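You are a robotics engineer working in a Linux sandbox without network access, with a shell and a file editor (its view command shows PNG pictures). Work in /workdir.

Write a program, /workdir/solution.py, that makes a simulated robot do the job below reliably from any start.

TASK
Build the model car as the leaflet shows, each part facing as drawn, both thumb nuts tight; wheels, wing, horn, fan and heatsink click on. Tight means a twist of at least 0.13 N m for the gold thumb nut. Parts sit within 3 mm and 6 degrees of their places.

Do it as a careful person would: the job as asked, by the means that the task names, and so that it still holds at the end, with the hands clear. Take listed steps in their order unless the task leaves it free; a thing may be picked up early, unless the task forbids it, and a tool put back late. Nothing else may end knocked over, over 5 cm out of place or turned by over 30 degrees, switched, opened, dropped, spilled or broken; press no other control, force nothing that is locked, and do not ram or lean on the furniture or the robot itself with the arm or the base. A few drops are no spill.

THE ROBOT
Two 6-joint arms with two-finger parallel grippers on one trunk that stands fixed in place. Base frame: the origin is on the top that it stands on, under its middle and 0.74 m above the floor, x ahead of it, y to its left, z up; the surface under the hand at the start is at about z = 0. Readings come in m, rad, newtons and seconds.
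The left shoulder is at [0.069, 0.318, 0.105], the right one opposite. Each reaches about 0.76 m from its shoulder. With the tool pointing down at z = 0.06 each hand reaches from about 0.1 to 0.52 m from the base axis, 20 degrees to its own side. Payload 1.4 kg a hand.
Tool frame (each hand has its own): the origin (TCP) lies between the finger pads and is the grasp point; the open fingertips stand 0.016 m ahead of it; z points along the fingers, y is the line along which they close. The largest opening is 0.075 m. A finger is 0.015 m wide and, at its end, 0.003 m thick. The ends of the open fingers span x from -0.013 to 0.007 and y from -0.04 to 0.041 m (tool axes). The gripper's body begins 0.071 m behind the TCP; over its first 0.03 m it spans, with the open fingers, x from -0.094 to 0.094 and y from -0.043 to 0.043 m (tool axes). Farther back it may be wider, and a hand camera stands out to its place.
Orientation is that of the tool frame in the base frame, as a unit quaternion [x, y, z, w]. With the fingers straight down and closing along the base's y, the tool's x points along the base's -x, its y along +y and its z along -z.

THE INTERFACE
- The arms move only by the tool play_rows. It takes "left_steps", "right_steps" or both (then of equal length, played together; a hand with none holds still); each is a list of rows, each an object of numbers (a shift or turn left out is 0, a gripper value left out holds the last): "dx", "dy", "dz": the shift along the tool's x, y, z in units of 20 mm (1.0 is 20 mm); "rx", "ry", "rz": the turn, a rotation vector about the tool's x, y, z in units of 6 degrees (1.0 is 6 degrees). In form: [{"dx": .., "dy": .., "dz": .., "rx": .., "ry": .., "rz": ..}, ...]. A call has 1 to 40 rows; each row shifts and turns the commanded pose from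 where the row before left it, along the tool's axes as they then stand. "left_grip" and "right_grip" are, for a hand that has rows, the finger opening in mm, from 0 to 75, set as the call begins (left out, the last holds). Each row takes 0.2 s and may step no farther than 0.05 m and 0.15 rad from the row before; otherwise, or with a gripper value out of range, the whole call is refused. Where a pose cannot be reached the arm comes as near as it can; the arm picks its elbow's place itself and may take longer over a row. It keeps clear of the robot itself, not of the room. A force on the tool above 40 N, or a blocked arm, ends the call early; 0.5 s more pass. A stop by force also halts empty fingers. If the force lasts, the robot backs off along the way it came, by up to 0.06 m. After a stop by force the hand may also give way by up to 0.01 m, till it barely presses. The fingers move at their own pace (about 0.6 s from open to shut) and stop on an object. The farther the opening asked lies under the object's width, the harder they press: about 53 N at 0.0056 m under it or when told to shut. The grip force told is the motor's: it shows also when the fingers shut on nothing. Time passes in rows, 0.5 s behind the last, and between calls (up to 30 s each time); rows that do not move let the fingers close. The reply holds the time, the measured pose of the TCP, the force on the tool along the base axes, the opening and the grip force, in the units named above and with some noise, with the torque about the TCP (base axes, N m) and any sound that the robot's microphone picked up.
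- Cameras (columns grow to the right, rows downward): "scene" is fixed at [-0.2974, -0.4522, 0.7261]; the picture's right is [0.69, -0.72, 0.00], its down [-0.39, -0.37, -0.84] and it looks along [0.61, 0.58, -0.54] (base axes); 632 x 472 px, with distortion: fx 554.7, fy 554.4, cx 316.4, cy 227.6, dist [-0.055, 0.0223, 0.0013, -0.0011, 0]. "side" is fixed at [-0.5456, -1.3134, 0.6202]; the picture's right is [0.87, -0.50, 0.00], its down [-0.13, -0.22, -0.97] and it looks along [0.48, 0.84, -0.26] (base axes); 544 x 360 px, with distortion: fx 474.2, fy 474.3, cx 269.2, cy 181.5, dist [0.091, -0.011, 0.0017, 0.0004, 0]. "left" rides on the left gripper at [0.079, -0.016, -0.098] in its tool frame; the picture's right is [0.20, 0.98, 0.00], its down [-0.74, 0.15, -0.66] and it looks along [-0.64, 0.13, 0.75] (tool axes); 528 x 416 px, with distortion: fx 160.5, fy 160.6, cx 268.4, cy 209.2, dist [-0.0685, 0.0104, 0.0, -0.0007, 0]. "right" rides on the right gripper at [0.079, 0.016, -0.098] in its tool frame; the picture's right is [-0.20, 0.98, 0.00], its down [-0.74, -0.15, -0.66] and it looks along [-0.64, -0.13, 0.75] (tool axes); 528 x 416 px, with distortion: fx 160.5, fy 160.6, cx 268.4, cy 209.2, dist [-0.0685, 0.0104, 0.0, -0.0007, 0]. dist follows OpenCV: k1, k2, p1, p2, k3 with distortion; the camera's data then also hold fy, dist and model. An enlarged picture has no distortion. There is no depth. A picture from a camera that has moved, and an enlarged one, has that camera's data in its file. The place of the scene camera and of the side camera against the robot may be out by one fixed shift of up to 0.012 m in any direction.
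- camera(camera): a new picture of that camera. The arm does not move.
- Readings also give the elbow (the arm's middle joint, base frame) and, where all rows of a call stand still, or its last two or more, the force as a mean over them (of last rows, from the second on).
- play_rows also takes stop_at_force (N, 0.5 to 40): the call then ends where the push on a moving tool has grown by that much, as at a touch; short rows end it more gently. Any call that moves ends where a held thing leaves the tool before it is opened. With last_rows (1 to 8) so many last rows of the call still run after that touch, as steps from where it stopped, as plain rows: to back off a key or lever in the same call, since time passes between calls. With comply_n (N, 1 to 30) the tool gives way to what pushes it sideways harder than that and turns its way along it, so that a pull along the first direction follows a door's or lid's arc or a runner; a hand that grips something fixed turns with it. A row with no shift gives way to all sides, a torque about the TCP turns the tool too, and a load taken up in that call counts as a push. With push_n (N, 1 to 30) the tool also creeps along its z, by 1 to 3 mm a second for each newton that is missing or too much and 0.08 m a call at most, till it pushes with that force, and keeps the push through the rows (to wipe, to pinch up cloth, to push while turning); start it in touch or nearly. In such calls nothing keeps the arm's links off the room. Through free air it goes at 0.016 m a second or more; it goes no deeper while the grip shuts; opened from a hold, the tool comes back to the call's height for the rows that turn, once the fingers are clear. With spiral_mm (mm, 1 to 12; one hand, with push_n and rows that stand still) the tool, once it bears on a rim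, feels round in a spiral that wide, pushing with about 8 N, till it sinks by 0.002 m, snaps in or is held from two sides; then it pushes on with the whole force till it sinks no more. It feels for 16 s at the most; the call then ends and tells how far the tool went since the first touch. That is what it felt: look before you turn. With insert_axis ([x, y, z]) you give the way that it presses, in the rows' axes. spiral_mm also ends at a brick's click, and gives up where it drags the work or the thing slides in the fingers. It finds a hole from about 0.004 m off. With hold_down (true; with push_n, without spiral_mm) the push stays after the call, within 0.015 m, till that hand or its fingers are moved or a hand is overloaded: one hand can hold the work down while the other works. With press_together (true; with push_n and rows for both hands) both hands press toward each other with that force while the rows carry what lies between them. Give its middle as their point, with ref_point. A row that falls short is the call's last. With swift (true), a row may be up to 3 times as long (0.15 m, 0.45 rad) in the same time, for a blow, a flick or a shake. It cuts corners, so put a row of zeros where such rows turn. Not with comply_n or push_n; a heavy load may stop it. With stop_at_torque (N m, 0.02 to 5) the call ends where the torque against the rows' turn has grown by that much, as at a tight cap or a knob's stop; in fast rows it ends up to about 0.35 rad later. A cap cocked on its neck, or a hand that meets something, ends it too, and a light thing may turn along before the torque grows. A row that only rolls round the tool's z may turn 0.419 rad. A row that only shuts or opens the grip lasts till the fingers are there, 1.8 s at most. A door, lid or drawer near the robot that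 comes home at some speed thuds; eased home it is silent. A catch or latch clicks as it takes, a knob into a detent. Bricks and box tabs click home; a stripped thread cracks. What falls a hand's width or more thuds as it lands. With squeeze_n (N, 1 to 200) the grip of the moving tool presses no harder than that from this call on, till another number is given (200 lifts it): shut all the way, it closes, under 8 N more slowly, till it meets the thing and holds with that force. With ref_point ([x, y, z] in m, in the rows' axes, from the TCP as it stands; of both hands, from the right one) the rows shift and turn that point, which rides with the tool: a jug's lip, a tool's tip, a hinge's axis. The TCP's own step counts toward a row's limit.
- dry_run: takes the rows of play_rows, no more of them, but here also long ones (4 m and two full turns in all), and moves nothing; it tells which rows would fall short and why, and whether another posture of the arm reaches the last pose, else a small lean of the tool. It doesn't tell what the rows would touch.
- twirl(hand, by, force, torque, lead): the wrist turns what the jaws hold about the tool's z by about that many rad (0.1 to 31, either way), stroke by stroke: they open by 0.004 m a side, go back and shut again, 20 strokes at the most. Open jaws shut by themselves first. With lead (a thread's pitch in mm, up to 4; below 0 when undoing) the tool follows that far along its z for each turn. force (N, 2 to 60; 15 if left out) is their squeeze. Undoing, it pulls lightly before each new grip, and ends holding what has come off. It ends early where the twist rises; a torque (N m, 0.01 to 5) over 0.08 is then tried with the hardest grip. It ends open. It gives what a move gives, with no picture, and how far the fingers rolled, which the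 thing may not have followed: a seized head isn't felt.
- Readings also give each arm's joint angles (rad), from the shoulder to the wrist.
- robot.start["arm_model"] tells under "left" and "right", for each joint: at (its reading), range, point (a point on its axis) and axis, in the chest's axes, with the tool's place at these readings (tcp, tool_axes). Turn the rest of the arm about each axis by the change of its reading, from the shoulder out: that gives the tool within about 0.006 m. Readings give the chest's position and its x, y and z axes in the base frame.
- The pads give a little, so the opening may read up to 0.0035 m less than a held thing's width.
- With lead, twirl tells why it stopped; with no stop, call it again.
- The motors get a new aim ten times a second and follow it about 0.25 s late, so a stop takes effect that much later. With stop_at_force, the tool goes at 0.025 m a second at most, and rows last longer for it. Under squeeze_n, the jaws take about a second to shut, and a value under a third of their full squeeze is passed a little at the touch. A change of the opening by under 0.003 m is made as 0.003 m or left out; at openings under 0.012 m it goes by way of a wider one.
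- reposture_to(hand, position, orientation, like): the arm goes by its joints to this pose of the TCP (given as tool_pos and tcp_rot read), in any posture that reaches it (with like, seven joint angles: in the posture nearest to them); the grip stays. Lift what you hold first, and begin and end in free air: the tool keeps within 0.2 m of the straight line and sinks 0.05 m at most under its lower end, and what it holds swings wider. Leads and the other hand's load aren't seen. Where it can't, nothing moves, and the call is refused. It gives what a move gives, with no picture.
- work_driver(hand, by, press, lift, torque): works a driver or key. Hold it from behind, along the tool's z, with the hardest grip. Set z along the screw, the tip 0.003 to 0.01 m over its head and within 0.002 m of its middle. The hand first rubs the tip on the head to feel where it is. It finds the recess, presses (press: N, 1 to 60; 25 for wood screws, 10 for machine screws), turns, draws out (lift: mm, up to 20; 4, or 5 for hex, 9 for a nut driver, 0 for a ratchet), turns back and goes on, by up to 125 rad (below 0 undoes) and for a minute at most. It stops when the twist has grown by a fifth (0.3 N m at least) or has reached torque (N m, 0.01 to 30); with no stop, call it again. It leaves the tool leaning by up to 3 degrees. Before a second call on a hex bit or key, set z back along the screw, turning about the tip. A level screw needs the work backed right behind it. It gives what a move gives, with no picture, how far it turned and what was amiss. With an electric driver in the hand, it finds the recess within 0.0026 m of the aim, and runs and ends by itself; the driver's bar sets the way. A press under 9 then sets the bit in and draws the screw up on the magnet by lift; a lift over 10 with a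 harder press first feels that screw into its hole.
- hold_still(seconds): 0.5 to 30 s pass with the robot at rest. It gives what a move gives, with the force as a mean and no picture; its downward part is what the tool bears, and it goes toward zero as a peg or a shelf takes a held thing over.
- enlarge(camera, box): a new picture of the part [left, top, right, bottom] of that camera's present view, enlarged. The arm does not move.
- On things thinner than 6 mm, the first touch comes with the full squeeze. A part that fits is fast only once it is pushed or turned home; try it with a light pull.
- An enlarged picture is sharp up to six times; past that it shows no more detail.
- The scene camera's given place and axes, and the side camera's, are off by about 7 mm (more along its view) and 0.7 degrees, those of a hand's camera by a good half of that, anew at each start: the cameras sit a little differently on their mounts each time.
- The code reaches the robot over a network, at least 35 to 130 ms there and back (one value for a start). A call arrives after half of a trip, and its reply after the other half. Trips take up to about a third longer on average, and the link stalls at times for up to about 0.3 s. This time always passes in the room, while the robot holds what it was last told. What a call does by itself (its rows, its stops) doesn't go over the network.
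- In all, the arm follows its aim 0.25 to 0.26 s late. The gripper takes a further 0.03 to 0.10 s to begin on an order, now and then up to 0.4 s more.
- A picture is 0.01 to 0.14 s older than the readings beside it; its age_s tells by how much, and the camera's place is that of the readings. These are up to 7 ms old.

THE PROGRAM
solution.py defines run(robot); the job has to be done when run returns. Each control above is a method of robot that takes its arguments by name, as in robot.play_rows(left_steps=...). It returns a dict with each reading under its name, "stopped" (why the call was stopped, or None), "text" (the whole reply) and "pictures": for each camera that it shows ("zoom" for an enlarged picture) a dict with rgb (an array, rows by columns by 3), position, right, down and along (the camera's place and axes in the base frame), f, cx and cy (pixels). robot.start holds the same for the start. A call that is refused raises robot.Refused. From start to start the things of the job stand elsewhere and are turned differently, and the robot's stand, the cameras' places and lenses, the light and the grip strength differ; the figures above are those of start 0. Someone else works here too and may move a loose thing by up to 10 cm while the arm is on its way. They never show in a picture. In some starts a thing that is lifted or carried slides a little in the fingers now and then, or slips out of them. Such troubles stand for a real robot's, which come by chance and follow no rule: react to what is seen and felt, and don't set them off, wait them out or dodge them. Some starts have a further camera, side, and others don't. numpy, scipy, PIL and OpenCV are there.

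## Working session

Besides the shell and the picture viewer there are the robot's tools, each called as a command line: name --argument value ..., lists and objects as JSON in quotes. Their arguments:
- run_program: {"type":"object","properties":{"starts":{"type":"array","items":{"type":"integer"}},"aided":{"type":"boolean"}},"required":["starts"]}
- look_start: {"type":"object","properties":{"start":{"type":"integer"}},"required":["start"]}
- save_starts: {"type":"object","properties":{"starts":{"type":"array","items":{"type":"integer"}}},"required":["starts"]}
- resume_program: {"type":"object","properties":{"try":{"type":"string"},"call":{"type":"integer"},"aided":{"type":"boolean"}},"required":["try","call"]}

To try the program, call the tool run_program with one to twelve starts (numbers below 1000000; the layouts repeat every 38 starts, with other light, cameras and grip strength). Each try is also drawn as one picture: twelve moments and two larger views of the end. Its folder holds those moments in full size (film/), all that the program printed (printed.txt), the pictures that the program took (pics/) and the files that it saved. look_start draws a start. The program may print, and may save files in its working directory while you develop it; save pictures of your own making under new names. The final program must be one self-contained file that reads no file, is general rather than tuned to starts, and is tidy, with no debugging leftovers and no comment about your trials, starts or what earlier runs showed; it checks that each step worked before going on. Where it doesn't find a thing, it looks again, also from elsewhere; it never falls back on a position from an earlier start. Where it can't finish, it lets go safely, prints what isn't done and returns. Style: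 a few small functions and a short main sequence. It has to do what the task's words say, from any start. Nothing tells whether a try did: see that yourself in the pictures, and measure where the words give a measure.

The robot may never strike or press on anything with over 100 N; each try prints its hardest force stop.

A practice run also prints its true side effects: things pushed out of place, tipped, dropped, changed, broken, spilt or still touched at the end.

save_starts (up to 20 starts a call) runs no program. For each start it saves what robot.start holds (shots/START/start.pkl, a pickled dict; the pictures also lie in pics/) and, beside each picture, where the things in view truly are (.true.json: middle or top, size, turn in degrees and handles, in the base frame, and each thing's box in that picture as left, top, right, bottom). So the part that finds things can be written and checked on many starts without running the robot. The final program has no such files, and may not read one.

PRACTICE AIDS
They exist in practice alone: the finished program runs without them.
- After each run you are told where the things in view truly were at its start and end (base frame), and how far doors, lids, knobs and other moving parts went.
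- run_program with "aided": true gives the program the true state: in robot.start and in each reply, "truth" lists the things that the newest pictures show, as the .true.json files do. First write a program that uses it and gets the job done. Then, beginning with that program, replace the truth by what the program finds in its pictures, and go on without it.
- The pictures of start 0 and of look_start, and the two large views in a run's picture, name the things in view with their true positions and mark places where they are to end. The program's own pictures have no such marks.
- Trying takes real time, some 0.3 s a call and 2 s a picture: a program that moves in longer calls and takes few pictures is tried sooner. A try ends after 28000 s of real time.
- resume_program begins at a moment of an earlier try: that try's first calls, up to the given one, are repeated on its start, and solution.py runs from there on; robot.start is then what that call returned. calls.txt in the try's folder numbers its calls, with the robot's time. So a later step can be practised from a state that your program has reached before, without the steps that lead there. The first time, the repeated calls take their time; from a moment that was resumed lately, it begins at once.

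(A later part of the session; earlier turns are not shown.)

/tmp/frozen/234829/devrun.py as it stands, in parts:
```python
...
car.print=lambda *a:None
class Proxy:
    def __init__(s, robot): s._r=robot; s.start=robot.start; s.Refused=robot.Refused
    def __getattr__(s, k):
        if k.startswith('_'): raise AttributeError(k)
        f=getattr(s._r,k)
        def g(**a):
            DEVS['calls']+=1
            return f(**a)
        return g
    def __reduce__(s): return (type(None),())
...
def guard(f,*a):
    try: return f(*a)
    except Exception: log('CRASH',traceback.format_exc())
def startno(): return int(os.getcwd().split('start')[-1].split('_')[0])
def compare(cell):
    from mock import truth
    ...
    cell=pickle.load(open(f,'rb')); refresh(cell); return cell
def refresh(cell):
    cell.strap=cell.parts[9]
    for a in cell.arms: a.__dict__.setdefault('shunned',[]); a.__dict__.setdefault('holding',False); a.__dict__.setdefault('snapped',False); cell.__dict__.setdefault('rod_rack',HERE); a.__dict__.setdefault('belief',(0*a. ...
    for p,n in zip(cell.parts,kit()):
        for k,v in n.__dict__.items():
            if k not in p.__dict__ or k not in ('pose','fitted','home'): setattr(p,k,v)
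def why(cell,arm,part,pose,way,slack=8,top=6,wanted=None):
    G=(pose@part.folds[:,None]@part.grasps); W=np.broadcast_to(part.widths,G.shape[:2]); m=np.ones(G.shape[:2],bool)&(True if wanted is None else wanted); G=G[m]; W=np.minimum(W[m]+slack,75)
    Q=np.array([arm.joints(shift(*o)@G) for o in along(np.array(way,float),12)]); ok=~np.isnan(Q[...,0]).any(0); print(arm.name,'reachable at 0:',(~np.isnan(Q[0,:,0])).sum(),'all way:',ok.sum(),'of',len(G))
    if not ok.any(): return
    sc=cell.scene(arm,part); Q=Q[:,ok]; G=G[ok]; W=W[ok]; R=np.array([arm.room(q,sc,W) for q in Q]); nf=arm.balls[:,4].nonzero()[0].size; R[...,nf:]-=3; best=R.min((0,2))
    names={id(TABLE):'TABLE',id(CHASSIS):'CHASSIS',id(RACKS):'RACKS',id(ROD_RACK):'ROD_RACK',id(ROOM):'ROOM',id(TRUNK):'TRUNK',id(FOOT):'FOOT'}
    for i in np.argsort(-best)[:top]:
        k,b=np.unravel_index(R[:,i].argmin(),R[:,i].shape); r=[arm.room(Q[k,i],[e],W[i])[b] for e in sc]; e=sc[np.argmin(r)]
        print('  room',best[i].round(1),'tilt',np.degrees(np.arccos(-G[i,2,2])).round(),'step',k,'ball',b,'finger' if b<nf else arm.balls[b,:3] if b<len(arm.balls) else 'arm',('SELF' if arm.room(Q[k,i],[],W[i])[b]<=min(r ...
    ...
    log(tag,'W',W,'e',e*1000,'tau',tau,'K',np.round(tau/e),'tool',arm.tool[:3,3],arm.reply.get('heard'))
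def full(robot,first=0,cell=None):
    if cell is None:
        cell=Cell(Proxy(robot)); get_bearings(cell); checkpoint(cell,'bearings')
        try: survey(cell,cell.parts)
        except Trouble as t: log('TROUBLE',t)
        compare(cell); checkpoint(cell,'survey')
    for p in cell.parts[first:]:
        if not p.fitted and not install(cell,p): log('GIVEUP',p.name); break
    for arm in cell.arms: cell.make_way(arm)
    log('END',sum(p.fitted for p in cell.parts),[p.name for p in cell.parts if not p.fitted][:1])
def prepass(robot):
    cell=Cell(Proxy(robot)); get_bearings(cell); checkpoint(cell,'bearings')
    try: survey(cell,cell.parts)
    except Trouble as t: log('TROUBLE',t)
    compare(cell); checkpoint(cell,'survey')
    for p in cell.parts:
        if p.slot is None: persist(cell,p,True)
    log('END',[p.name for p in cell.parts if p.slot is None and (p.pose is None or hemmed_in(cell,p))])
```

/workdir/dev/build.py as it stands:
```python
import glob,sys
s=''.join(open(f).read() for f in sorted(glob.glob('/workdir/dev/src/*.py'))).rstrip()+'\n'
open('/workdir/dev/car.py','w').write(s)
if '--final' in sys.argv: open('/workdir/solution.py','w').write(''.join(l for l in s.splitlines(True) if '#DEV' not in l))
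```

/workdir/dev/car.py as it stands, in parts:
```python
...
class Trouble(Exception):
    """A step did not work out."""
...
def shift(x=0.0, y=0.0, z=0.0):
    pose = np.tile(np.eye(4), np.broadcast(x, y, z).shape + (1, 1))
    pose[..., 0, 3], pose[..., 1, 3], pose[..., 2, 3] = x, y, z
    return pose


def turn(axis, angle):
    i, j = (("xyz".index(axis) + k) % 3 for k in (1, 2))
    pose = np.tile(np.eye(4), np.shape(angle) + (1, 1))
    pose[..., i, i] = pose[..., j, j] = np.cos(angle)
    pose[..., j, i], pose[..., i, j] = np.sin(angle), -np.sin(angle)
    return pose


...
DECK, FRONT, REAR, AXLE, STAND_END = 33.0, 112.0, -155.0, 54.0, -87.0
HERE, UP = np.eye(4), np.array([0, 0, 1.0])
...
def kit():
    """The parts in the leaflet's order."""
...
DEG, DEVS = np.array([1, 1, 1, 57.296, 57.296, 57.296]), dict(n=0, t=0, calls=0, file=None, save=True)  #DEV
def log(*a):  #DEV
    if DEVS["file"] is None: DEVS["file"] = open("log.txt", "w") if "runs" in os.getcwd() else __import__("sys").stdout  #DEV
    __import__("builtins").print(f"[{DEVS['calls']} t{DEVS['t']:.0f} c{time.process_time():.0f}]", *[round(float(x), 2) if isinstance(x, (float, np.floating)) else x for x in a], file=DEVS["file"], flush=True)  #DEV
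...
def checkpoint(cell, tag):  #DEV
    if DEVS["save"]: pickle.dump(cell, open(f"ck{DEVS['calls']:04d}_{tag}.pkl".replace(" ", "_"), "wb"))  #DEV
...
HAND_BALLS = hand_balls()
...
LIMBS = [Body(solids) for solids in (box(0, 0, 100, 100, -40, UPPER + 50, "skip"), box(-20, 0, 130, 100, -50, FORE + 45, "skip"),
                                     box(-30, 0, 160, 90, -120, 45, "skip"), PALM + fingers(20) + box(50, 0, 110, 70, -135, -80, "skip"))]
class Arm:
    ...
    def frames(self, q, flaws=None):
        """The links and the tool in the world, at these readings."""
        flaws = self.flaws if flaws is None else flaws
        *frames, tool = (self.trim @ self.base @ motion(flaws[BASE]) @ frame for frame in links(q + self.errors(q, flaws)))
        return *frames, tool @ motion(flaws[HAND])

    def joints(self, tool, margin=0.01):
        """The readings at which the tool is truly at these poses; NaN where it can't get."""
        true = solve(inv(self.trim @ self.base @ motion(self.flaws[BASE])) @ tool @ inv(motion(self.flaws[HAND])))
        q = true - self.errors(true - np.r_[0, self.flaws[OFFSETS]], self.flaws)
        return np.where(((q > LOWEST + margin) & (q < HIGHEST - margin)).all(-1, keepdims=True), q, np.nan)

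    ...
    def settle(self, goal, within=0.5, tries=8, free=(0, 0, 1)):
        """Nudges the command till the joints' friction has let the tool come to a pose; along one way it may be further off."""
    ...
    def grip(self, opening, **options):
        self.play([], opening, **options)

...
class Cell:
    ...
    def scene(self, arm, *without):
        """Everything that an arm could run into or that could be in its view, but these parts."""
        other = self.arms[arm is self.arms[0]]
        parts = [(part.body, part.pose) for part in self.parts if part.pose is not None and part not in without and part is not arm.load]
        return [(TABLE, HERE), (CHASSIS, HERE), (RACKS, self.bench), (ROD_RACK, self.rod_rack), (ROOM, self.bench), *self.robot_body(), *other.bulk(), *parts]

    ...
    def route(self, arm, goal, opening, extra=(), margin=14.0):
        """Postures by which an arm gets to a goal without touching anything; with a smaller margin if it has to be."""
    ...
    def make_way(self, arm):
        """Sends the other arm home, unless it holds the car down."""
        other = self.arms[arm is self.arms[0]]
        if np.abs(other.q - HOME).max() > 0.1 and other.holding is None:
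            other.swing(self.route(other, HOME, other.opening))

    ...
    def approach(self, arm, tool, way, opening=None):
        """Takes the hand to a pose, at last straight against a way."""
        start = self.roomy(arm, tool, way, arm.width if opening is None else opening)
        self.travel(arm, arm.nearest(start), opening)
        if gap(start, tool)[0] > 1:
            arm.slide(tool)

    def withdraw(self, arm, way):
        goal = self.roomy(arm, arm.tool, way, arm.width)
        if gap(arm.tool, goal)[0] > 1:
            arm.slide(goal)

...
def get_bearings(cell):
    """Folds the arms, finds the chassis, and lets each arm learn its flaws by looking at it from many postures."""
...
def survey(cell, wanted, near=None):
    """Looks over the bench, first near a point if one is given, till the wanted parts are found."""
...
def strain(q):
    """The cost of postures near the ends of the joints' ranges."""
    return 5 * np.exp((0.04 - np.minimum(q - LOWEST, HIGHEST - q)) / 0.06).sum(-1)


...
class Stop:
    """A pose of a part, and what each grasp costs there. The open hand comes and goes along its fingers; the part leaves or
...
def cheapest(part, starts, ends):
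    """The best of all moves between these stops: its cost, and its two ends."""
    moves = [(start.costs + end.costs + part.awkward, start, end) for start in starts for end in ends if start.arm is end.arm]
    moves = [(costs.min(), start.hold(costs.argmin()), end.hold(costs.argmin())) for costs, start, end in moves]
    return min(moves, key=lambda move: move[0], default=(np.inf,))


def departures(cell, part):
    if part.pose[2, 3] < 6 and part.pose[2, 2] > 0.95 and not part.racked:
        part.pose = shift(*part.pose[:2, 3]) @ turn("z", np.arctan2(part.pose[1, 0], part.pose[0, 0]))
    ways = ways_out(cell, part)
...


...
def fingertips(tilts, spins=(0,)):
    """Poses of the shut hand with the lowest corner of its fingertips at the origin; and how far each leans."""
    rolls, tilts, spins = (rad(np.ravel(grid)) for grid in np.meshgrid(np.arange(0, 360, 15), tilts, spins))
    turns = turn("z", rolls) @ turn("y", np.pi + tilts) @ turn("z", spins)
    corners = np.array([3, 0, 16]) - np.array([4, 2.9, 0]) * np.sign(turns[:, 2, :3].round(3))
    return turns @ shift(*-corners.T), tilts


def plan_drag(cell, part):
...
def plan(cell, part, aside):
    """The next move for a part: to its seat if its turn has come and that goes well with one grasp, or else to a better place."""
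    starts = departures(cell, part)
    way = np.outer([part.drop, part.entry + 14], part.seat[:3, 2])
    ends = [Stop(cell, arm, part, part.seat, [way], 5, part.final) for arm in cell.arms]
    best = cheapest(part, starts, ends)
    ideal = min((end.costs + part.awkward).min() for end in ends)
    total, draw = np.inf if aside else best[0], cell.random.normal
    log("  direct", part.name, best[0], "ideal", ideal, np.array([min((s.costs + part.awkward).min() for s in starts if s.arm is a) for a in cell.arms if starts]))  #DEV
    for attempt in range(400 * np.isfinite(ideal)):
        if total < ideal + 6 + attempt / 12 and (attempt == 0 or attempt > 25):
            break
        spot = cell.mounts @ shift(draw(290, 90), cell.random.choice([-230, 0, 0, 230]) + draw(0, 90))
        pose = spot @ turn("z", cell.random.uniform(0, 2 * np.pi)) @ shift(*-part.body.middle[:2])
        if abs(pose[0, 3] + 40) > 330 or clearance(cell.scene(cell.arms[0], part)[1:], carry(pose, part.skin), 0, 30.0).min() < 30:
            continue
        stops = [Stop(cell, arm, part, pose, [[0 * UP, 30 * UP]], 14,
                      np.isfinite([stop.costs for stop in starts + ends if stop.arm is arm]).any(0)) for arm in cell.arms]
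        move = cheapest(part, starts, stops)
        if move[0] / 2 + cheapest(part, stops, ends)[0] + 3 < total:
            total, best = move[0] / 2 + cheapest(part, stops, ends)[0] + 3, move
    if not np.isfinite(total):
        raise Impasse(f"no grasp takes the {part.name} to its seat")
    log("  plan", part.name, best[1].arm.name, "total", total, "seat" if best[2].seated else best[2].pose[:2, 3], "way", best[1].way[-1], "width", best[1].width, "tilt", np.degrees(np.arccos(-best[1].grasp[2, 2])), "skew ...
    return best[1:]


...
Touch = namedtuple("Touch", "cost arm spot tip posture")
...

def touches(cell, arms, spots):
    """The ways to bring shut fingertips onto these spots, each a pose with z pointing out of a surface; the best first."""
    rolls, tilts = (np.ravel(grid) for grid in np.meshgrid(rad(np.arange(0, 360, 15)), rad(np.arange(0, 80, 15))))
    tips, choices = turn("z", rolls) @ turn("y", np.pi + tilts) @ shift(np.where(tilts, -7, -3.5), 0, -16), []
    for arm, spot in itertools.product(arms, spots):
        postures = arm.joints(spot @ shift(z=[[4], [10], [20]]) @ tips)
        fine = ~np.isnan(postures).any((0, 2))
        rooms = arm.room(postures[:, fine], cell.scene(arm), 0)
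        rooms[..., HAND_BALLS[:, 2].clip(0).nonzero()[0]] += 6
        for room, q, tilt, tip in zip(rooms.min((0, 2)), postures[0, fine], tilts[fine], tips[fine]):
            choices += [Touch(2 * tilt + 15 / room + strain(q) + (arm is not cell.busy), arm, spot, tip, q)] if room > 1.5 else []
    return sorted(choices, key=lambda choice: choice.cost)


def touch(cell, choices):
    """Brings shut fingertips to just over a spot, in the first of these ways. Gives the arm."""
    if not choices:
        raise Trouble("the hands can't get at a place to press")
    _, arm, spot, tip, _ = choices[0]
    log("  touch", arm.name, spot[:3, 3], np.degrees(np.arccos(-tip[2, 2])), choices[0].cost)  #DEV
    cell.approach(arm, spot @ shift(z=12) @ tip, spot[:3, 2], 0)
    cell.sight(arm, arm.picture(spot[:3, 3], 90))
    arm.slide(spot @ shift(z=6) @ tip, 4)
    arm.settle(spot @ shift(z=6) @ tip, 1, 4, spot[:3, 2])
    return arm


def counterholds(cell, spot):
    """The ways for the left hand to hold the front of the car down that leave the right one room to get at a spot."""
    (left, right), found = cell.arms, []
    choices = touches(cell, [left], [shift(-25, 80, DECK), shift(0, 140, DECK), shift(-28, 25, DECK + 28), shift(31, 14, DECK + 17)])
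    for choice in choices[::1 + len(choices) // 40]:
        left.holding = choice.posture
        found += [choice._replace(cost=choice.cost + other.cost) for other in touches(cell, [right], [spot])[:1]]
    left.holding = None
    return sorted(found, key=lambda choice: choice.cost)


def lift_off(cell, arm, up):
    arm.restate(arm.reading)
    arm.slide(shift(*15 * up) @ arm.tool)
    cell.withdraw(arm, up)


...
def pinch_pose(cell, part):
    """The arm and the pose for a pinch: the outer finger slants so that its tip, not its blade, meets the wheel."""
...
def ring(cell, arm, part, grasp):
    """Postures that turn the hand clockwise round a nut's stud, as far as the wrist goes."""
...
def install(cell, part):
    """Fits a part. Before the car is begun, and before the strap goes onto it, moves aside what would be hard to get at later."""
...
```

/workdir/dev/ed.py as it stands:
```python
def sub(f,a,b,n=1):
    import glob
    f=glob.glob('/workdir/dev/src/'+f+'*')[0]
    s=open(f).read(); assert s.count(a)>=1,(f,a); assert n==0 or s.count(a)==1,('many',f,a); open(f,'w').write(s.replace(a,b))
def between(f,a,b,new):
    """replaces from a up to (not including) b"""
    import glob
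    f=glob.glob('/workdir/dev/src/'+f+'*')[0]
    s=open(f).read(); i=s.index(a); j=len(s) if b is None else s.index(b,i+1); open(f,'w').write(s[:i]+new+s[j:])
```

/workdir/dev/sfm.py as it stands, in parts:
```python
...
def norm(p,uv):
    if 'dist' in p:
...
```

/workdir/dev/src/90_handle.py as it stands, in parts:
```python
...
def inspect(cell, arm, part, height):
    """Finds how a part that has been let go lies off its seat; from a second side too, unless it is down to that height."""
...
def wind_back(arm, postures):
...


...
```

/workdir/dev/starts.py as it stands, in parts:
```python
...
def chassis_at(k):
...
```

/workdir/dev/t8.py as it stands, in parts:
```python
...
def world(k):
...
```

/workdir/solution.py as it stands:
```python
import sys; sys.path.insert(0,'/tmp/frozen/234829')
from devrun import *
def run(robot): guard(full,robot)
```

```bash
cd /workdir/dev; export OMP_NUM_THREADS=1; sed -n 1,14p t8.py; cat > t25.py <<'E'
# whole-plan simulation with ideal execution
from t10 import *
import time
def fake_move(cell,p,aside):
    s,e=plan(cell,p,aside); out.append(f'{p.name[:4]}>'+('' if e.seated else 'T')+(f'k{abs(s.skew)*57.3:.0f}' if s.skew else '')+(f'w{norm(s.way[1][:2]):.0f}' if len(s.way)>2 else '')); p.pose=e.pose
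    if e.seated:
        p.fitted=p.placed=True; p.pose=p.seat
        if len(s.way)==2: out.pop()
def fake_drag(cell,p,push,*a): out.append(f'{p.name[:4]}:drag'); p.next=shift(*push)@p.pose
def fake_rake(cell,p,push,*a): out.append(f'{p.name[:4]}:rake'); p.next=shift(*push)@p.pose
def fake_survey(cell,w,near=None):
    for p in w:
        if hasattr(p,'next'): p.pose=p.next
        else: p.fitted=True; out.append(p.name[:4]+'?'); raise Trouble('')
car.move=fake_move; car.drag=fake_drag; car.rake=fake_rake; car.survey=fake_survey; car.recover=lambda c:None
car.print=lambda t:str(t) and out.append('!!'+str(t).replace('no grasp takes the ','').replace(' to its seat',''))
car.checkpoint=lambda *a:None
for k in (map(int,sys.argv[1:]) if len(sys.argv)>3 or ':' not in sys.argv[1] else range(*map(int,sys.argv[1].split(':')))):
    t=time.time(); out=[]; cell=world(k); cell.strap=cell.parts[9]; cell.busy=cell.arms[0]
    for p in cell.parts:
        if not install(cell,p): out.append('FAIL_'+p.name); p.pose=p.seat; p.fitted=p.placed=True
    print(k,round(time.time()-t),*out,flush=True)
E
(timeout 550 python3 t25.py 0:38:2 > /tmp/t25_0.txt 2>&1 &); timeout 550 python3 t25.py 1:38:2 > /tmp/t25_1.txt 2>&1; sort -n /tmp/t25_*.txt | cut -c1-260
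```

```text
from mock import *
car.DEVS['save']=False
def world(k):
    m=Mock(k); cell=Cell(m); cell.mounts=m.world
    for a in cell.arms: a.base=m.world@a.foot
    cell.parts=truth(k); cell.strap=cell.parts[9]; return cell
if __name__=='__main__':
  for k in map(int,sys.argv[1:]):
    cell=world(k); print('== layout',k)
    for p in cell.parts[:13]:
        if p.pose is not None:
            try:
                for _ in range(3):
                    s,e,g=plan(cell,p); p.pose=e.pose
0 25 horn>T heat>T thum>T
1 32 bump>Tk30 thum>T wing>T
2 33 heat>T bump>Tk30 horn>T bump>T
3 32 serv>T horn>T thum>T
4 38 spee:drag spee>Tk15 fan>Tk15 heat:rake rece? thum?
5 29 batt>Tk30w50 horn>T bump>T thum?
6 23 fan? thum>T
7 40 rece:rake horn:drag heat? thum>T
8 40 rece>T bump>Tk30 !!wing wing>Tw60 thum>T thum>w10
9 33 rece>Tk15 bump>Tk30 horn>T heat>T bump>Tw10 thum>w10 wing>w50
10 62 !!receiver spee:drag thum:drag thum:drag !!receiver !!receiver !!receiver FAIL_receiver batt>w40 horn>T bump? thum>T
11 24 horn>T thum>T
12 64 !!battery !!battery !!battery !!battery FAIL_battery fan? horn>T heat>T thum>T wing>w30
13 20 serv>T fan? bump>T thum?
14 40 heat:drag heat>Tk45 batt>w10 horn? thum>w10 thum>T
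15 37 moto:drag moto>T bump>T thum>Tw20
16 30 bump>T
17 29 serv:drag heat>T
18 63 rece>Tk15w50 horn>Tk45 thum:rake fan>T thum?
19 35 spee>Tk15 thum:rake horn? wing>T
20 35 thum>T wing>T
21 33 spee>T horn>T heat? thum>T
22 30 bump:drag bump>Tk15 horn>T thum?
23 48 spee>Tk30 bump>T thum>T
24 58 horn:drag horn>Tk30 heat:drag thum>T
25 54 fan>Tk30 bump:drag bump>T thum>T
27 32 bump>Tk30 moto>T fan?
29 58 spee:rake bump:drag bump>Tk15 serv>T batt>w50 thum>T
```

```bash
cd /workdir/dev; export OMP_NUM_THREADS=1; cat > t26.py <<'E'
from t10 import *
import time
for k in map(int,sys.argv[1:]):
    t=time.time(); cell=world(k); cell.busy=cell.arms[0]; left,right=cell.arms; out=[]
    for a in cell.arms: a.q=HOME
    for i in 7,12:
        for q in cell.parts[:i+1]: q.pose=q.seat
        p=cell.parts[i]; spot=p.seat@shift(z=2.5 if i==12 else p.body.high[2]); c=counterholds(cell,spot)
        if not c: out.append(p.name+' NONE'); continue
        left.holding=c[0].posture; r=touches(cell,[right],[spot])[0]
        try: n=len(cell.route(right,right.joints(spot@shift(z=30)@r.tip),0))
        except Trouble as e: n='noroute'
        left.holding=None; out.append(f'{p.name} n{len(c)} cost {c[0].cost:.1f} at {c[0].spot[:2,3]} right {r.cost:.1f} route {n}')
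    print(k,chassis_at(k),*out,'t',round(time.time()-t),flush=True)
E
(python3 t26.py 3 1 16 0 9 5 > /tmp/a0.txt 2>&1 &); python3 t26.py 8 10 12 26 27 32 33; sleep 2; cat /tmp/a0.txt
```

```text
8 [390. 380.] heatsink NONE wing NONE t 5
10 [390. 430.] heatsink NONE wing NONE t 4
12 [290. 380.] heatsink NONE wing NONE t 5
26 [290. 330.] heatsink NONE wing NONE t 5
27 [340. 330.] heatsink n9 cost 9.0 at [  0. 140.] right 7.5 route 1 wing NONE t 5
32 [340. 380.] heatsink NONE wing NONE t 4
33 [340. -20.] heatsink n26 cost 3.8 at [-28.  25.] right 2.6 route 1 wing n30 cost 4.3 at [-28.  25.] right 2.8 route 1 t 8
3 [390. -70.] heatsink n24 cost 4.2 at [  0. 140.] right 2.7 route 1 wing n29 cost 4.6 at [-25.  80.] right 2.7 route 1 t 7
1 [390.  30.] heatsink n34 cost 4.2 at [-28.  25.] right 2.9 route 1 wing n26 cost 4.7 at [-28.  25.] right 2.9 route 1 t 7
16 [390. 130.] heatsink n23 cost 4.9 at [-28.  25.] right 3.8 route 1 wing n26 cost 5.1 at [31. 14.] right 3.6 route 1 t 5
0 [390. 230.] heatsink n21 cost 6.5 at [  0. 140.] right 5.0 route 1 wing n25 cost 6.2 at [31. 14.] right 4.7 route 1 t 5
9 [390. 280.] heatsink n18 cost 12.3 at [-28.  25.] right 11.2 route 5 wing NONE t 5
5 [390. 330.] heatsink NONE wing NONE t 4
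```

```bash
cd /workdir/dev; export OMP_NUM_THREADS=1; cat > t27.py <<'E'
from t10 import *
for k in map(int,sys.argv[1:]):
    cell=world(k); cell.busy=cell.arms[0]; left,right=cell.arms
    for q in cell.parts[:13]: q.pose=q.seat
    spot=cell.parts[12].seat@shift(z=2.5)
    L_=touches(cell, [left], [shift(-25, 80, DECK), shift(0, 140, DECK), shift(-28, 25, DECK + 28), shift(31, 14, DECK + 17)])
    R=touches(cell,[right],[spot])
    rolls, tilts = (np.ravel(grid) for grid in np.meshgrid(rad(np.arange(0, 360, 15)), rad(np.arange(0, 80, 15))))
    tips = turn("z", rolls) @ turn("y", np.pi + tilts) @ shift(np.where(tilts, -7, -3.5), 0, -16)
    Q=right.joints(spot@shift(z=4)@tips); ok=~np.isnan(Q[:,0])
    print(k,chassis_at(k),len(L_),len(R),'reach',ok.sum(),np.degrees(tilts[ok]).round(),np.degrees(rolls[ok]).round())
E
python3 t27.py 9 5 8 10 12; grep -n "touch\|bore" ../runs/042_start79/log.txt | tail -22 | cut -c1-150
```

```text
9 [390. 280.] 70 0 reach 11 [15. 30. 30. 30. 45. 45. 45. 60. 60. 75. 75.] [285. 165. 285. 300. 165. 285. 300. 165. 300. 165. 300.]
5 [390. 330.] 69 0 reach 6 [30. 45. 60. 60. 75. 75.] [180. 300. 165. 300. 165. 300.]
8 [390. 380.] 69 0 reach 2 [45. 60.] [180. 300.]
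10 [390. 430.] 67 0 reach 0 [] []
12 [290. 380.] 89 0 reach 7 [30. 45. 45. 60. 60. 75. 75.] [300. 180. 300. 180. 315. 180. 315.]
623:[970 t971 c171]   bore 5 moved [ 0.45  0.41 -6.59] 0.76 F [0.8, -1.2, 2.8]
642:[1002 t1004 c173]   bore 5 moved [-0.19  1.03 -5.78] 0.52 F [-1.0, -0.4, 4.2]
664:[1039 t1048 c179]   bore 5 moved [-0.03 -0.47 -0.7 ] 0.11 F [0.7, 1.3, 5.7]
717:[1309 t1405 c187]   bore 5 moved [-0.29  0.16 -0.69] 0.17 F [0.9, 0.9, 5.1]
769:[1438 t1678 c196]   bore 5 moved [-1.98 -0.71 -1.04] 0.51 F [-0.5, -0.1, 4.9]
775:[1445 t1684 c197]   touch left [-25.  80.  33.] 0.0
777:[1456 t1701 c198]   touch right [   0.  -188.    97.5] 0.0
779:[1465 t1712 c198]   bore 7 moved [-0.6   0.51 -0.69] 0.25 F [0.8, -0.1, 6.7]
780:[1466 t1713 c198]   bore 13 moved [-0.98  0.91 -1.56] 0.57 F [-0.4, -0.5, 11.2]
781:[1467 t1714 c198]   bore 17 moved [-0.7   0.99 -2.37] 0.53 F [-0.3, 0.2, 16.1]
783:[1468 t1715 c198]   bore 21 moved [-1.23  1.31 -3.85] 0.83 F [-0.1, 0.8, 18.3]
799:[1506 t1763 c203]   bore 5 moved [  0.66   0.32 -15.06] 1.27 F [-3.1, 3.9, 0.0]
847:[1575 t1843 c213]   bore 5 moved [ 0.6   1.64 -9.35] 1.26 F [-0.1, 0.1, 2.8]
869:[1612 t1878 c216]   bore 5 moved [ 0.21  0.28 -5.44] 0.56 F [5.1, -2.8, 3.9]
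888:[1652 t1923 c220]   bore 5 moved [12.57 -0.24  1.82] 3.2 F [-3.9, -0.2, -0.5]
916:[1711 t1994 c228]   bore 5 moved [12.47  0.39  0.21] 3.09 F [-3.6, -1.4, -2.2]
943:[1778 t2072 c234]   bore 5 moved [-2.17  0.5  -0.5 ] 0.39 F [7.4, 1.6, 0.7]
947:[1781 t2074 c234]   bore 7 moved [-2.67 -0.76 -1.19] 0.81 F [8.3, 0.7, -0.1]
948:[1782 t2075 c234]   bore 10 moved [-4.64  0.02 -1.72] 1.33 F [10.2, 0.7, -1.0]
952:[1786 t2097 c234]   NOTE right None ['the right tool went since the first touch: [-0.0025, 0.0006, 0.001]'] F [10.6, 2.9, 2.8]
963:[1809 t2116 c235]   bore 5 moved [-11.85   2.36   0.87] 2.53 F [11.7, 4.1, 2.4]
988:[1872 t2181 c238]   bore 5 moved [-12.15   0.49  -0.34] 2.95 F [4.0, -0.5, 2.3]
```

```bash
cd /workdir; cat > /tmp/e6.py <<'E'
import sys; sys.path.insert(0,'/workdir/dev')
from ed import *
between('90','def touches(','def touch(','''def touches(cell, arms, spots):
    """The ways to bring shut fingertips onto these spots, each a pose with z pointing out of a surface; the best first."""
    (tips, tilts), choices = fingertips(range(0, 80, 15), range(0, 360, 30)), []
    for arm, spot in itertools.product(arms, spots):
        postures = arm.joints(spot @ shift(z=[[4], [10], [20]]) @ tips)
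        fine = ~np.isnan(postures).any((0, 2))
        rooms = arm.room(postures[:, fine], cell.scene(arm), 0)
        rooms[..., HAND_BALLS[:, 2].clip(0).nonzero()[0]] += 6
        for room, q, tilt, tip in zip(rooms.min((0, 2)), postures[0, fine], tilts[fine], tips[fine]):
            choices += [Touch(4 * tilt + 15 / room + strain(q) + (arm is not cell.busy), arm, spot, tip, q)] if room > 1.5 else []
    return sorted(choices, key=lambda choice: choice.cost)


''')
between('90','    (left, right), found = cell.arms, []','def lift_off','''    (left, right), found = cell.arms, []
    choices = touches(cell, [left], [shift(-25, 80, DECK), shift(0, 140, DECK), shift(-28, 25, DECK + 28), shift(31, 14, DECK + 17)])
    others = touches(cell, [right], [spot])[:60]
    for choice in choices[:300] if others else ():
        rooms = right.room(np.array([other.posture for other in others]), list(zip(LIMBS, left.frames(choice.posture))), 0).min(1)
        if rooms.max() > 4:
            found.append(choice._replace(cost=choice.cost + min(other.cost + 40 / room for other, room in zip(others, rooms) if room > 4)))
    return sorted(found, key=lambda choice: choice.cost)


''')
sub('80','''    corners = np.array([3, 0, 16]) - np.array([4, 2.9, 0]) * np.sign(turns[:, 2, :3].round(3))
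    return turns @ shift(*-corners.T), tilts
''','''    corners = np.array([3, 0, 16]) - np.array([4, 2.9, 0]) * np.sign(turns[:, 2, :3].round(3))
    distinct = (tilts > 0) | (spins == 0)
    return (turns @ shift(*-corners.T))[distinct], tilts[distinct]
''')
E
python3 /tmp/e6.py; python3 dev/build.py; cd dev; export OMP_NUM_THREADS=1; sed -i "s/right {r.cost:.1f}/right {r.cost:.1f} tilt {np.degrees(np.arccos(-r.tip[2,2])):.0f}/" t26.py; (python3 t26.py 3 1 16 0 9 5 > /tmp/a0.txt 2>&1 &); python3 t26.py 8 10 12 26 27 32 33; sleep 2; cat /tmp/a0.txt
```

```text
8 [390. 380.] heatsink n300 cost 8.6 at [-28.  25.] right 5.5 tilt 45 route 1 wing n300 cost 8.1 at [-28.  25.] right 4.6 tilt 30 route 1 t 12
10 [390. 430.] heatsink n300 cost 9.7 at [-28.  25.] right 6.5 tilt 60 route 1 wing n300 cost 9.1 at [-28.  25.] right 5.5 tilt 45 route 1 t 11
12 [290. 380.] heatsink n300 cost 7.7 at [-28.  25.] right 4.6 tilt 30 route 1 wing n300 cost 8.0 at [31. 14.] right 4.5 tilt 30 route 1 t 14
26 [290. 330.] heatsink n300 cost 7.6 at [-28.  25.] right 4.5 tilt 30 route 1 wing n300 cost 7.1 at [31. 14.] right 3.6 tilt 15 route 1 t 14
27 [340. 330.] heatsink n300 cost 7.6 at [-28.  25.] right 4.5 tilt 30 route 1 wing n300 cost 7.3 at [31. 14.] right 3.8 tilt 15 route 1 t 15
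32 [340. 380.] heatsink n300 cost 8.6 at [-28.  25.] right 5.5 tilt 45 route 1 wing n300 cost 8.0 at [31. 14.] right 4.5 tilt 30 route 1 t 12
33 [340. -20.] heatsink n264 cost 5.9 at [-28.  25.] right 2.6 tilt 0 route 1 wing n298 cost 6.3 at [-28.  25.] right 2.8 tilt 0 route 1 t 13
3 [390. -70.] heatsink n287 cost 6.2 at [  0. 140.] right 2.7 tilt 0 route 1 wing n300 cost 6.6 at [-25.  80.] right 2.7 tilt 0 route 1 t 13
1 [390.  30.] heatsink n266 cost 6.4 at [  0. 140.] right 2.9 tilt 0 route 1 wing n298 cost 6.6 at [-28.  25.] right 2.9 tilt 0 route 1 t 14
16 [390. 130.] heatsink n264 cost 6.6 at [-28.  25.] right 3.5 tilt 15 route 1 wing n300 cost 7.0 at [-28.  25.] right 3.5 tilt 15 route 1 t 14
0 [390. 230.] heatsink n292 cost 6.7 at [-28.  25.] right 3.6 tilt 15 route 1 wing n300 cost 7.1 at [31. 14.] right 3.5 tilt 15 route 1 t 13
9 [390. 280.] heatsink n300 cost 7.6 at [-28.  25.] right 4.5 tilt 30 route 1 wing n300 cost 7.1 at [-28.  25.] right 3.6 tilt 15 route 1 t 15
5 [390. 330.] heatsink n300 cost 7.7 at [-28.  25.] right 4.6 tilt 30 route 1 wing n300 cost 8.0 at [-28.  25.] right 4.5 tilt 30 route 1 t 14
```

```bash
cd /workdir/dev; export OMP_NUM_THREADS=1; cat > t28.py <<'E'
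from t10 import *
import time
for k in map(int,sys.argv[1:]):
    t=time.time(); cell=world(k); cell.busy=cell.arms[0]; left,right=cell.arms; out=[]
    for a in cell.arms: a.q=HOME
    for i,p in enumerate(cell.parts):
        for q in cell.parts[:i]: q.pose=q.seat
        way=np.outer([p.drop,p.entry+14],p.seat[:3,2]); ends=[Stop(cell,a,p,p.seat,[way],5,p.final) for a in cell.arms]
        c=[(e.costs+p.awkward).min() for e in ends]; s=f'{p.name[:4]}{min(c):.0f}'
        if p.fastening=='thread':
            for a,cc in zip(cell.arms,c):
                if np.isfinite(cc):
                    try: s+=f'/{a.name[0]}{len(ring(cell,a,p,shift(z=19)@turn("y",np.pi)@shift(-1)))}'
                    except Trouble: s+=f'/{a.name[0]}NORING'
        if p.slot is not None:
            b=cheapest(p,departures(cell,p),ends); s+=f'/d{b[0]:.0f}'+(b[1].arm.name[0] if len(b)>1 else '')
        if p.name=='wheel':
            p.pose=p.seat@shift(z=4); LOG=[]; car.log=lambda *a:LOG.append(a)
            try: a,tool=pinch_pose(cell,p); s+=f'/p{LOG[0][3]:.0f}{a.name[0]}'
            except Trouble: s+='/NOPINCH'
        if min(c)>6 or '/' in s: out.append(s)
    print(k,chassis_at(k),*out,flush=True)
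E
(python3 t28.py 3 1 16 0 9 5 > /tmp/a0.txt 2>&1 &); python3 t28.py 8 10 12 26 27 32 33; sleep 2; cat /tmp/a0.txt
```

```text
8 [390. 380.] stra3/d4l thum2/l39 thum2/l38 aeri0/d1l body1/d1l body0/d2l whee7/d8l/p0l whee7/d8l/p1l whee7/d8l/p1l whee8/d8l/p2l
10 [390. 430.] stra3/d4l thum2/l38 thum2/l39 aeri0/d1l body1/d2l body1/d2l whee7/d9l/p0l whee7/d8l/p1l whee7/d8l/p1l whee8/d9l/p3l
12 [290. 380.] stra3/d4l thum2/l40 thum2/l40 aeri0/d1l body0/d1l body0/d1l whee7/d8l/p0l whee7/d7l/p1l whee7/d7l/p1l whee7/d8l/p1l
26 [290. 330.] stra3/d7l thum2/l40 thum2/l40 aeri0/d1l body0/d1l body0/d1l whee7/d7l/p0l whee7/d7l/p1l whee7/d7l/p1l whee7/d8l/p1l
27 [340. 330.] stra3/d4l thum2/l39 thum2/l39 aeri0/d1l body0/d1l body0/d1l whee7/d7l/p0l whee7/d8l/p1l whee7/d7l/p1l whee7/d8l/p1l
32 [340. 380.] stra3/d4l thum2/l39 thum2/l40 aeri0/d1l body0/d1l body0/d1l whee7/d8l/p0l whee7/d7l/p1l whee7/d7l/p1l whee7/d8l/p1l
33 [340. -20.] stra3/d4r thum2/l38/r38 thum2/lNORING/r38 aeri0/d1l body0/d1l body0/d1l whee7/d7r/p0l whee7/d7r/p1l whee7/d7r/p1l whee7/d8r/p3r
3 [390. -70.] stra3/d4r thum3/l12/r38 thum2/r38 aeri0/d2l body1/d1l body0/d1l whee7/d8r/p0l whee7/d7r/p1l whee7/d8r/p1l whee7/d9r/p5r
1 [390.  30.] stra3/d4l thum2/l39 thum3/l8/r38 aeri1/d1l body0/d1l body0/d1l whee7/d7r/p0l whee7/d7r/p1l whee7/d16r/p1l whee7/d10r/p3r
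16 [390. 130.] stra3/d4l thum2/l38 thum2/l38 aeri1/d1l body0/d1l body0/d1l whee7/d7r/p0l whee7/d7r/p1l whee7/d10l/p1l whee8/d11r/p2l
0 [390. 230.] stra3/d4l thum2/l38 thum2/l39 aeri0/d1l body0/d1l body0/d1l whee7/d7r/p0l whee7/d7r/p1l whee7/d8l/p1l whee7/d9l/p1l
9 [390. 280.] stra3/d4l thum2/l39 thum2/l38 aeri0/d1l body0/d1l body0/d1l whee7/d8l/p0l whee7/d8r/p1l whee7/d8l/p1l whee7/d8l/p2l
5 [390. 330.] stra3/d4l thum2/l38 thum2/l39 aeri0/d1l body1/d1l body0/d1l whee7/d7l/p0l whee7/d8l/p1l whee7/d8l/p1l whee7/d8l/p2l
```

```bash
cd /workdir; cat > /tmp/e7.py <<'E'
import sys; sys.path.insert(0,'/workdir/dev')
from ed import *
between('90','def ring(','def wind_back','''def ring(cell, arm, part, height):
    """Postures that turn the hand clockwise round a nut that far over its seat, as far as the wrist goes."""
    postures = arm.joints(part.seat @ turn("z", -rad(np.arange(0, 720, 6))) @ shift(z=height + 19) @ turn("y", np.pi) @ shift(-1))
    fine = np.abs(postures[:, 5]) < rad(108)
    fine[fine] = arm.room(postures[fine], cell.scene(arm, part)[2:], 30).min(1) > 0
    run = max(np.split(np.arange(len(fine)), np.flatnonzero(np.diff(fine)) + 1), key=lambda run: fine[run].sum())
    return postures[run[fine[run]]]


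''')
between('90','    arm, height = cell.busy, (inv','        arm.grip(0, squeeze_n=50','''    height = (inv(part.seat) @ part.pose)[2, 3]
    arm = max(cell.arms, key=lambda arm: min(len(ring(cell, arm, part, level)) for level in (0, height)) + 7 * (arm is cell.busy))

    def arc(height):
        postures = ring(cell, arm, part, height)
        if len(postures) < 8:
            raise Trouble("there is no room to turn the thumb nut")
        return postures

    cell.withdraw(cell.busy, UP)
    cell.approach(arm, arm.frames(arc(height)[0])[3], UP, 31)
    for stroke in range(22):
        postures = arc(height)
        wind_back(arm, postures)
        arm.settle(arm.frames(postures[0])[3], 0.7, 3)
        height, twists = inspect(cell, arm, part, 15)[2], []
        firm = height < 0.45 or stroke > 12
        postures = arc(height - (0.3 if height < 5 else 3))
''')
E
python3 /tmp/e7.py; grep -n -A42 "^def screw" dev/src/90_handle.py; grep -n "stroke\|INSPECT thumb" runs/042_start79/log.txt | cut -c1-170 | head -24
```

```text
423:def screw(cell, part):
424-    """Runs a nut down with light strokes, then turns it with a firm grip till the wrist bears well over the twist asked for."""
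425-    height = (inv(part.seat) @ part.pose)[2, 3]
426-    arm = max(cell.arms, key=lambda arm: min(len(ring(cell, arm, part, level)) for level in (0, height)) + 7 * (arm is cell.busy))
427-
428-    def arc(height):
429-        postures = ring(cell, arm, part, height)
430-        if len(postures) < 8:
431-            raise Trouble("there is no room to turn the thumb nut")
432-        return postures
433-
434-    cell.withdraw(cell.busy, UP)
435-    cell.approach(arm, arm.frames(arc(height)[0])[3], UP, 31)
436-    for stroke in range(22):
437-        postures = arc(height)
438-        wind_back(arm, postures)
439-        arm.settle(arm.frames(postures[0])[3], 0.7, 3)
440-        height, twists = inspect(cell, arm, part, 15)[2], []
441-        firm = height < 0.45 or stroke > 12
442-        postures = arc(height - (0.3 if height < 5 else 3))
443-        arm.grip(0, squeeze_n=50 if firm else 20)
444-        for chunk in postures[1:, None] if firm else [postures[1:]]:
445-            ran = arm.play(chunk)
446-            twists.append(-np.dot(arm.reply[arm.name + "_ft_torque"], arm.reading[:3, 2]))
447-            if not ran or sum(twists[-4:]) / 4 > TIGHT or norm((arm.tool - part.seat)[:2, 3]) > 5:
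448-                break
449-        log("  stroke", stroke, firm, np.array(twists), arm.width)  #DEV
450-        arm.restate(arm.reading)
451-        arm.grip(31, squeeze_n=200)
452-        tight = firm and sum(twists[-4:]) / 4 > TIGHT
453-        if tight:
454-            break
455-    lift_off(cell, arm, UP)
456-    return tight
457-
458-
459-def mount(cell, hold):
460-    """Puts the load on its seat, and clicks it in if that can be done without letting go. Behind the stand the push
461-    slants toward it, lest the car tips."""
462-    arm, part, target = hold.arm, hold.arm.load, hold.pose
463-    bring(cell, arm, target, hold.way[-1])
464-    checkpoint(cell, "over " + part.name)  #DEV
465-    engage(cell, arm, target)
669:[1045 t1052 c179]   INSPECT thumb nut [0.61 0.62 0.61] 0.64 [ 0.13 -0.08  4.1  -2.36  3.8  -0.1 ]
671:[1053 t1065 c180]   INSPECT thumb nut [0.53 0.52 0.53] 0.64 [-0.51  0.3   3.64  0.21 -0.08  0.46]
672:[1055 t1075 c180]   stroke 0 False [0.06] 20.8
674:[1063 t1088 c180]   INSPECT thumb nut [0.55 0.56 0.57] 0.69 [-0.68  0.08  2.66  0.42 -0.13  0.54]
675:[1065 t1098 c180]   stroke 1 False [0.07] 20.6
677:[1070 t1109 c181]   INSPECT thumb nut [0.55 0.56 0.54] 0.66 [-0.6   0.1   2.26  0.55  0.54 -0.11]
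678:[1072 t1119 c181]   stroke 2 False [0.09] 21.2
680:[1078 t1131 c181]   INSPECT thumb nut [0.54 0.52 0.52] 0.66 [-0.9   0.09  1.33  0.41  0.6  -0.03]
681:[1080 t1141 c181]   stroke 3 False [0.09] 20.8
683:[1086 t1153 c181]   INSPECT thumb nut [0.52 0.53 0.52] 0.63 [-0.79  0.03  0.86 -0.2   0.04 -0.04]
684:[1088 t1163 c182]   stroke 4 False [0.01] 20.6
686:[1096 t1177 c182]   INSPECT thumb nut [0.5  0.5  0.51] 0.63 [-0.57 -0.17  0.51 -0.46  0.1  -0.47]
687:[1098 t1187 c182]   stroke 5 False [0.01] 21.2
689:[1104 t1198 c182]   INSPECT thumb nut [0.53 0.56 0.55] 0.66 [-0.67 -0.08  0.01  0.19  0.36 -0.23]
690:[1142 t1231 c183]   stroke 6 True [ 0.07  0.06  0.06 -0.03  0.07  0.11  0.08  0.09  0.1   0.09  0.    0.09  0.05  0.08  0.06  0.13  0.09 -0.01  0.1   0.08  0.07  0.05
693:[1150 t1245 c183]   INSPECT thumb nut [0.47 0.5  0.5 ] 0.6 [-0.51  0.11 -0.4   0.59  0.37 -0.58]
694:[1188 t1278 c183]   stroke 7 True [ 0.1   0.12  0.09 -0.03  0.08  0.04  0.05  0.07  0.08  0.02  0.04  0.04  0.07  0.08  0.03  0.03  0.03  0.08  0.09  0.04  0.05  0.05
697:[1196 t1291 c184]   INSPECT thumb nut [0.52 0.52 0.49] 0.63 [-1.06 -0.46 -1.62 -0.45  0.13  0.14]
698:[1234 t1325 c184]   stroke 8 True [ 0.05  0.03  0.04  0.07  0.12  0.05  0.02  0.05  0.08 -0.03  0.05  0.05  0.05  0.01  0.07  0.06  0.04  0.08  0.08  0.06  0.07  0.02
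701:[1242 t1338 c184]   INSPECT thumb nut [0.46 0.43 0.45] 0.55 [-1.14 -0.16 -1.89  0.23  1.38 -0.21]
702:[1277 t1369 c184]   stroke 9 True [0.07 0.08 0.06 0.06 0.03 0.09 0.08 0.06 0.05 0.07 0.06 0.09 0.11 0.06 0.08 0.05 0.08 0.03 0.05 0.03 0.07 0.04 0.06 0.03 0.08 0.08 0
722:[1315 t1409 c187]   INSPECT thumb nut [0.65 0.66 0.68] 0.67 [ 0.16 -0.11  5.18  0.74 -0.07  0.51]
724:[1323 t1418 c188]   INSPECT thumb nut [0.63 0.61 0.64] 0.65 [ 0.05 -0.1   4.88 -0.36  0.01 -0.07]
725:[1325 t1428 c188]   stroke 0 False [-0.02] 20.8
```

```bash
cd /workdir; python3 - <<'E'
s=open('dev/devrun.py').read()
a=s.index('def refresh(cell):'); b=s.index('def why(')
s=s[:a]+'''def refresh(cell):
    cell.strap=cell.parts[9]; cell.__dict__.setdefault('bench',HERE)
    for a in cell.arms:
        a.__dict__.setdefault('felt',None)
        if a.holding is False: a.holding=None
    for p,n in zip(cell.parts,kit()):
        for k,v in n.__dict__.items():
            if k not in p.__dict__ or k not in ('pose','fitted','placed','fast','lost_at','dropped'): setattr(p,k,v)
'''+s[b:]
a=s.index('def full('); b=s.index('def prepass(')
s=s[:a]+'''def full(robot,first=0,cell=None):
    if cell is None:
        cell=Cell(Proxy(robot)); get_bearings(cell); checkpoint(cell,'bearings')
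        try: survey(cell,cell.parts)
        except Trouble as t: log('TROUBLE',t)
        compare(cell); checkpoint(cell,'survey')
    bad=0
    for p in cell.parts[first:]:
        if not p.fitted and not guard(install,cell,p):
            log('GIVEUP',p.name); bad+=1
            if bad>1 or p.name in('battery','strap'): break
            guard(recover,cell)
            for q in cell.parts:
                if (p.name,q.name) in (('servo','horn'),('speed controller','fan'),('motor','heatsink')): q.fitted=True
            p.fitted=True
    for arm in cell.arms: cell.make_way(arm)
    log('END',sum(p.fitted for p in cell.parts),'bad',bad,[p.name for p in cell.parts if not p.fitted][:1])
'''+s[b:]
s=s.replace("            DEVS['calls']+=1\n","            DEVS['calls']+=1\n            if time.time()-T0>LIMIT: log('TIMEOUT'); raise SystemExit\n").replace("class Proxy:","import time; T0=time.time(); LIMIT=4500\nclass Proxy:")
s=s.replace("    except Exception: log('CRASH',traceback.format_exc())","    except Exception: log('CRASH',traceback.format_exc())\n    except SystemExit:\n        if f.__name__ in('install','recover'): raise")
open('dev/devrun.py','w').write(s)
E
dev/full; python3 dev/lint.py | grep -v "^unused "; cat solution.py; cat dev/sm
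```

```text
import sys; sys.path.insert(0,'/tmp/frozen/015411')
from devrun import *
def run(robot): guard(full,robot)
#!/bin/bash
# sm batch : troubles and the end of these runs
for d in /workdir/runs/$1*; do echo "== $(basename $d) fitted $(grep -c FITTED $d/log.txt) $(tail -1 $d/log.txt | cut -c1-100)"
grep "TROUBLE\|GIVEUP\|Error\|MISSING\|REFUSED\|stopped in\|NOTE.*left the\|out of reach" $d/log.txt | grep -v "sank and bears" | sed 's/  */ /g; s/ t[0-9]* c[0-9]*\]/]/; s/TROUBLE //' | cut -c1-${W:-110} | uniq -f1 | head -${N:-8}; done
```

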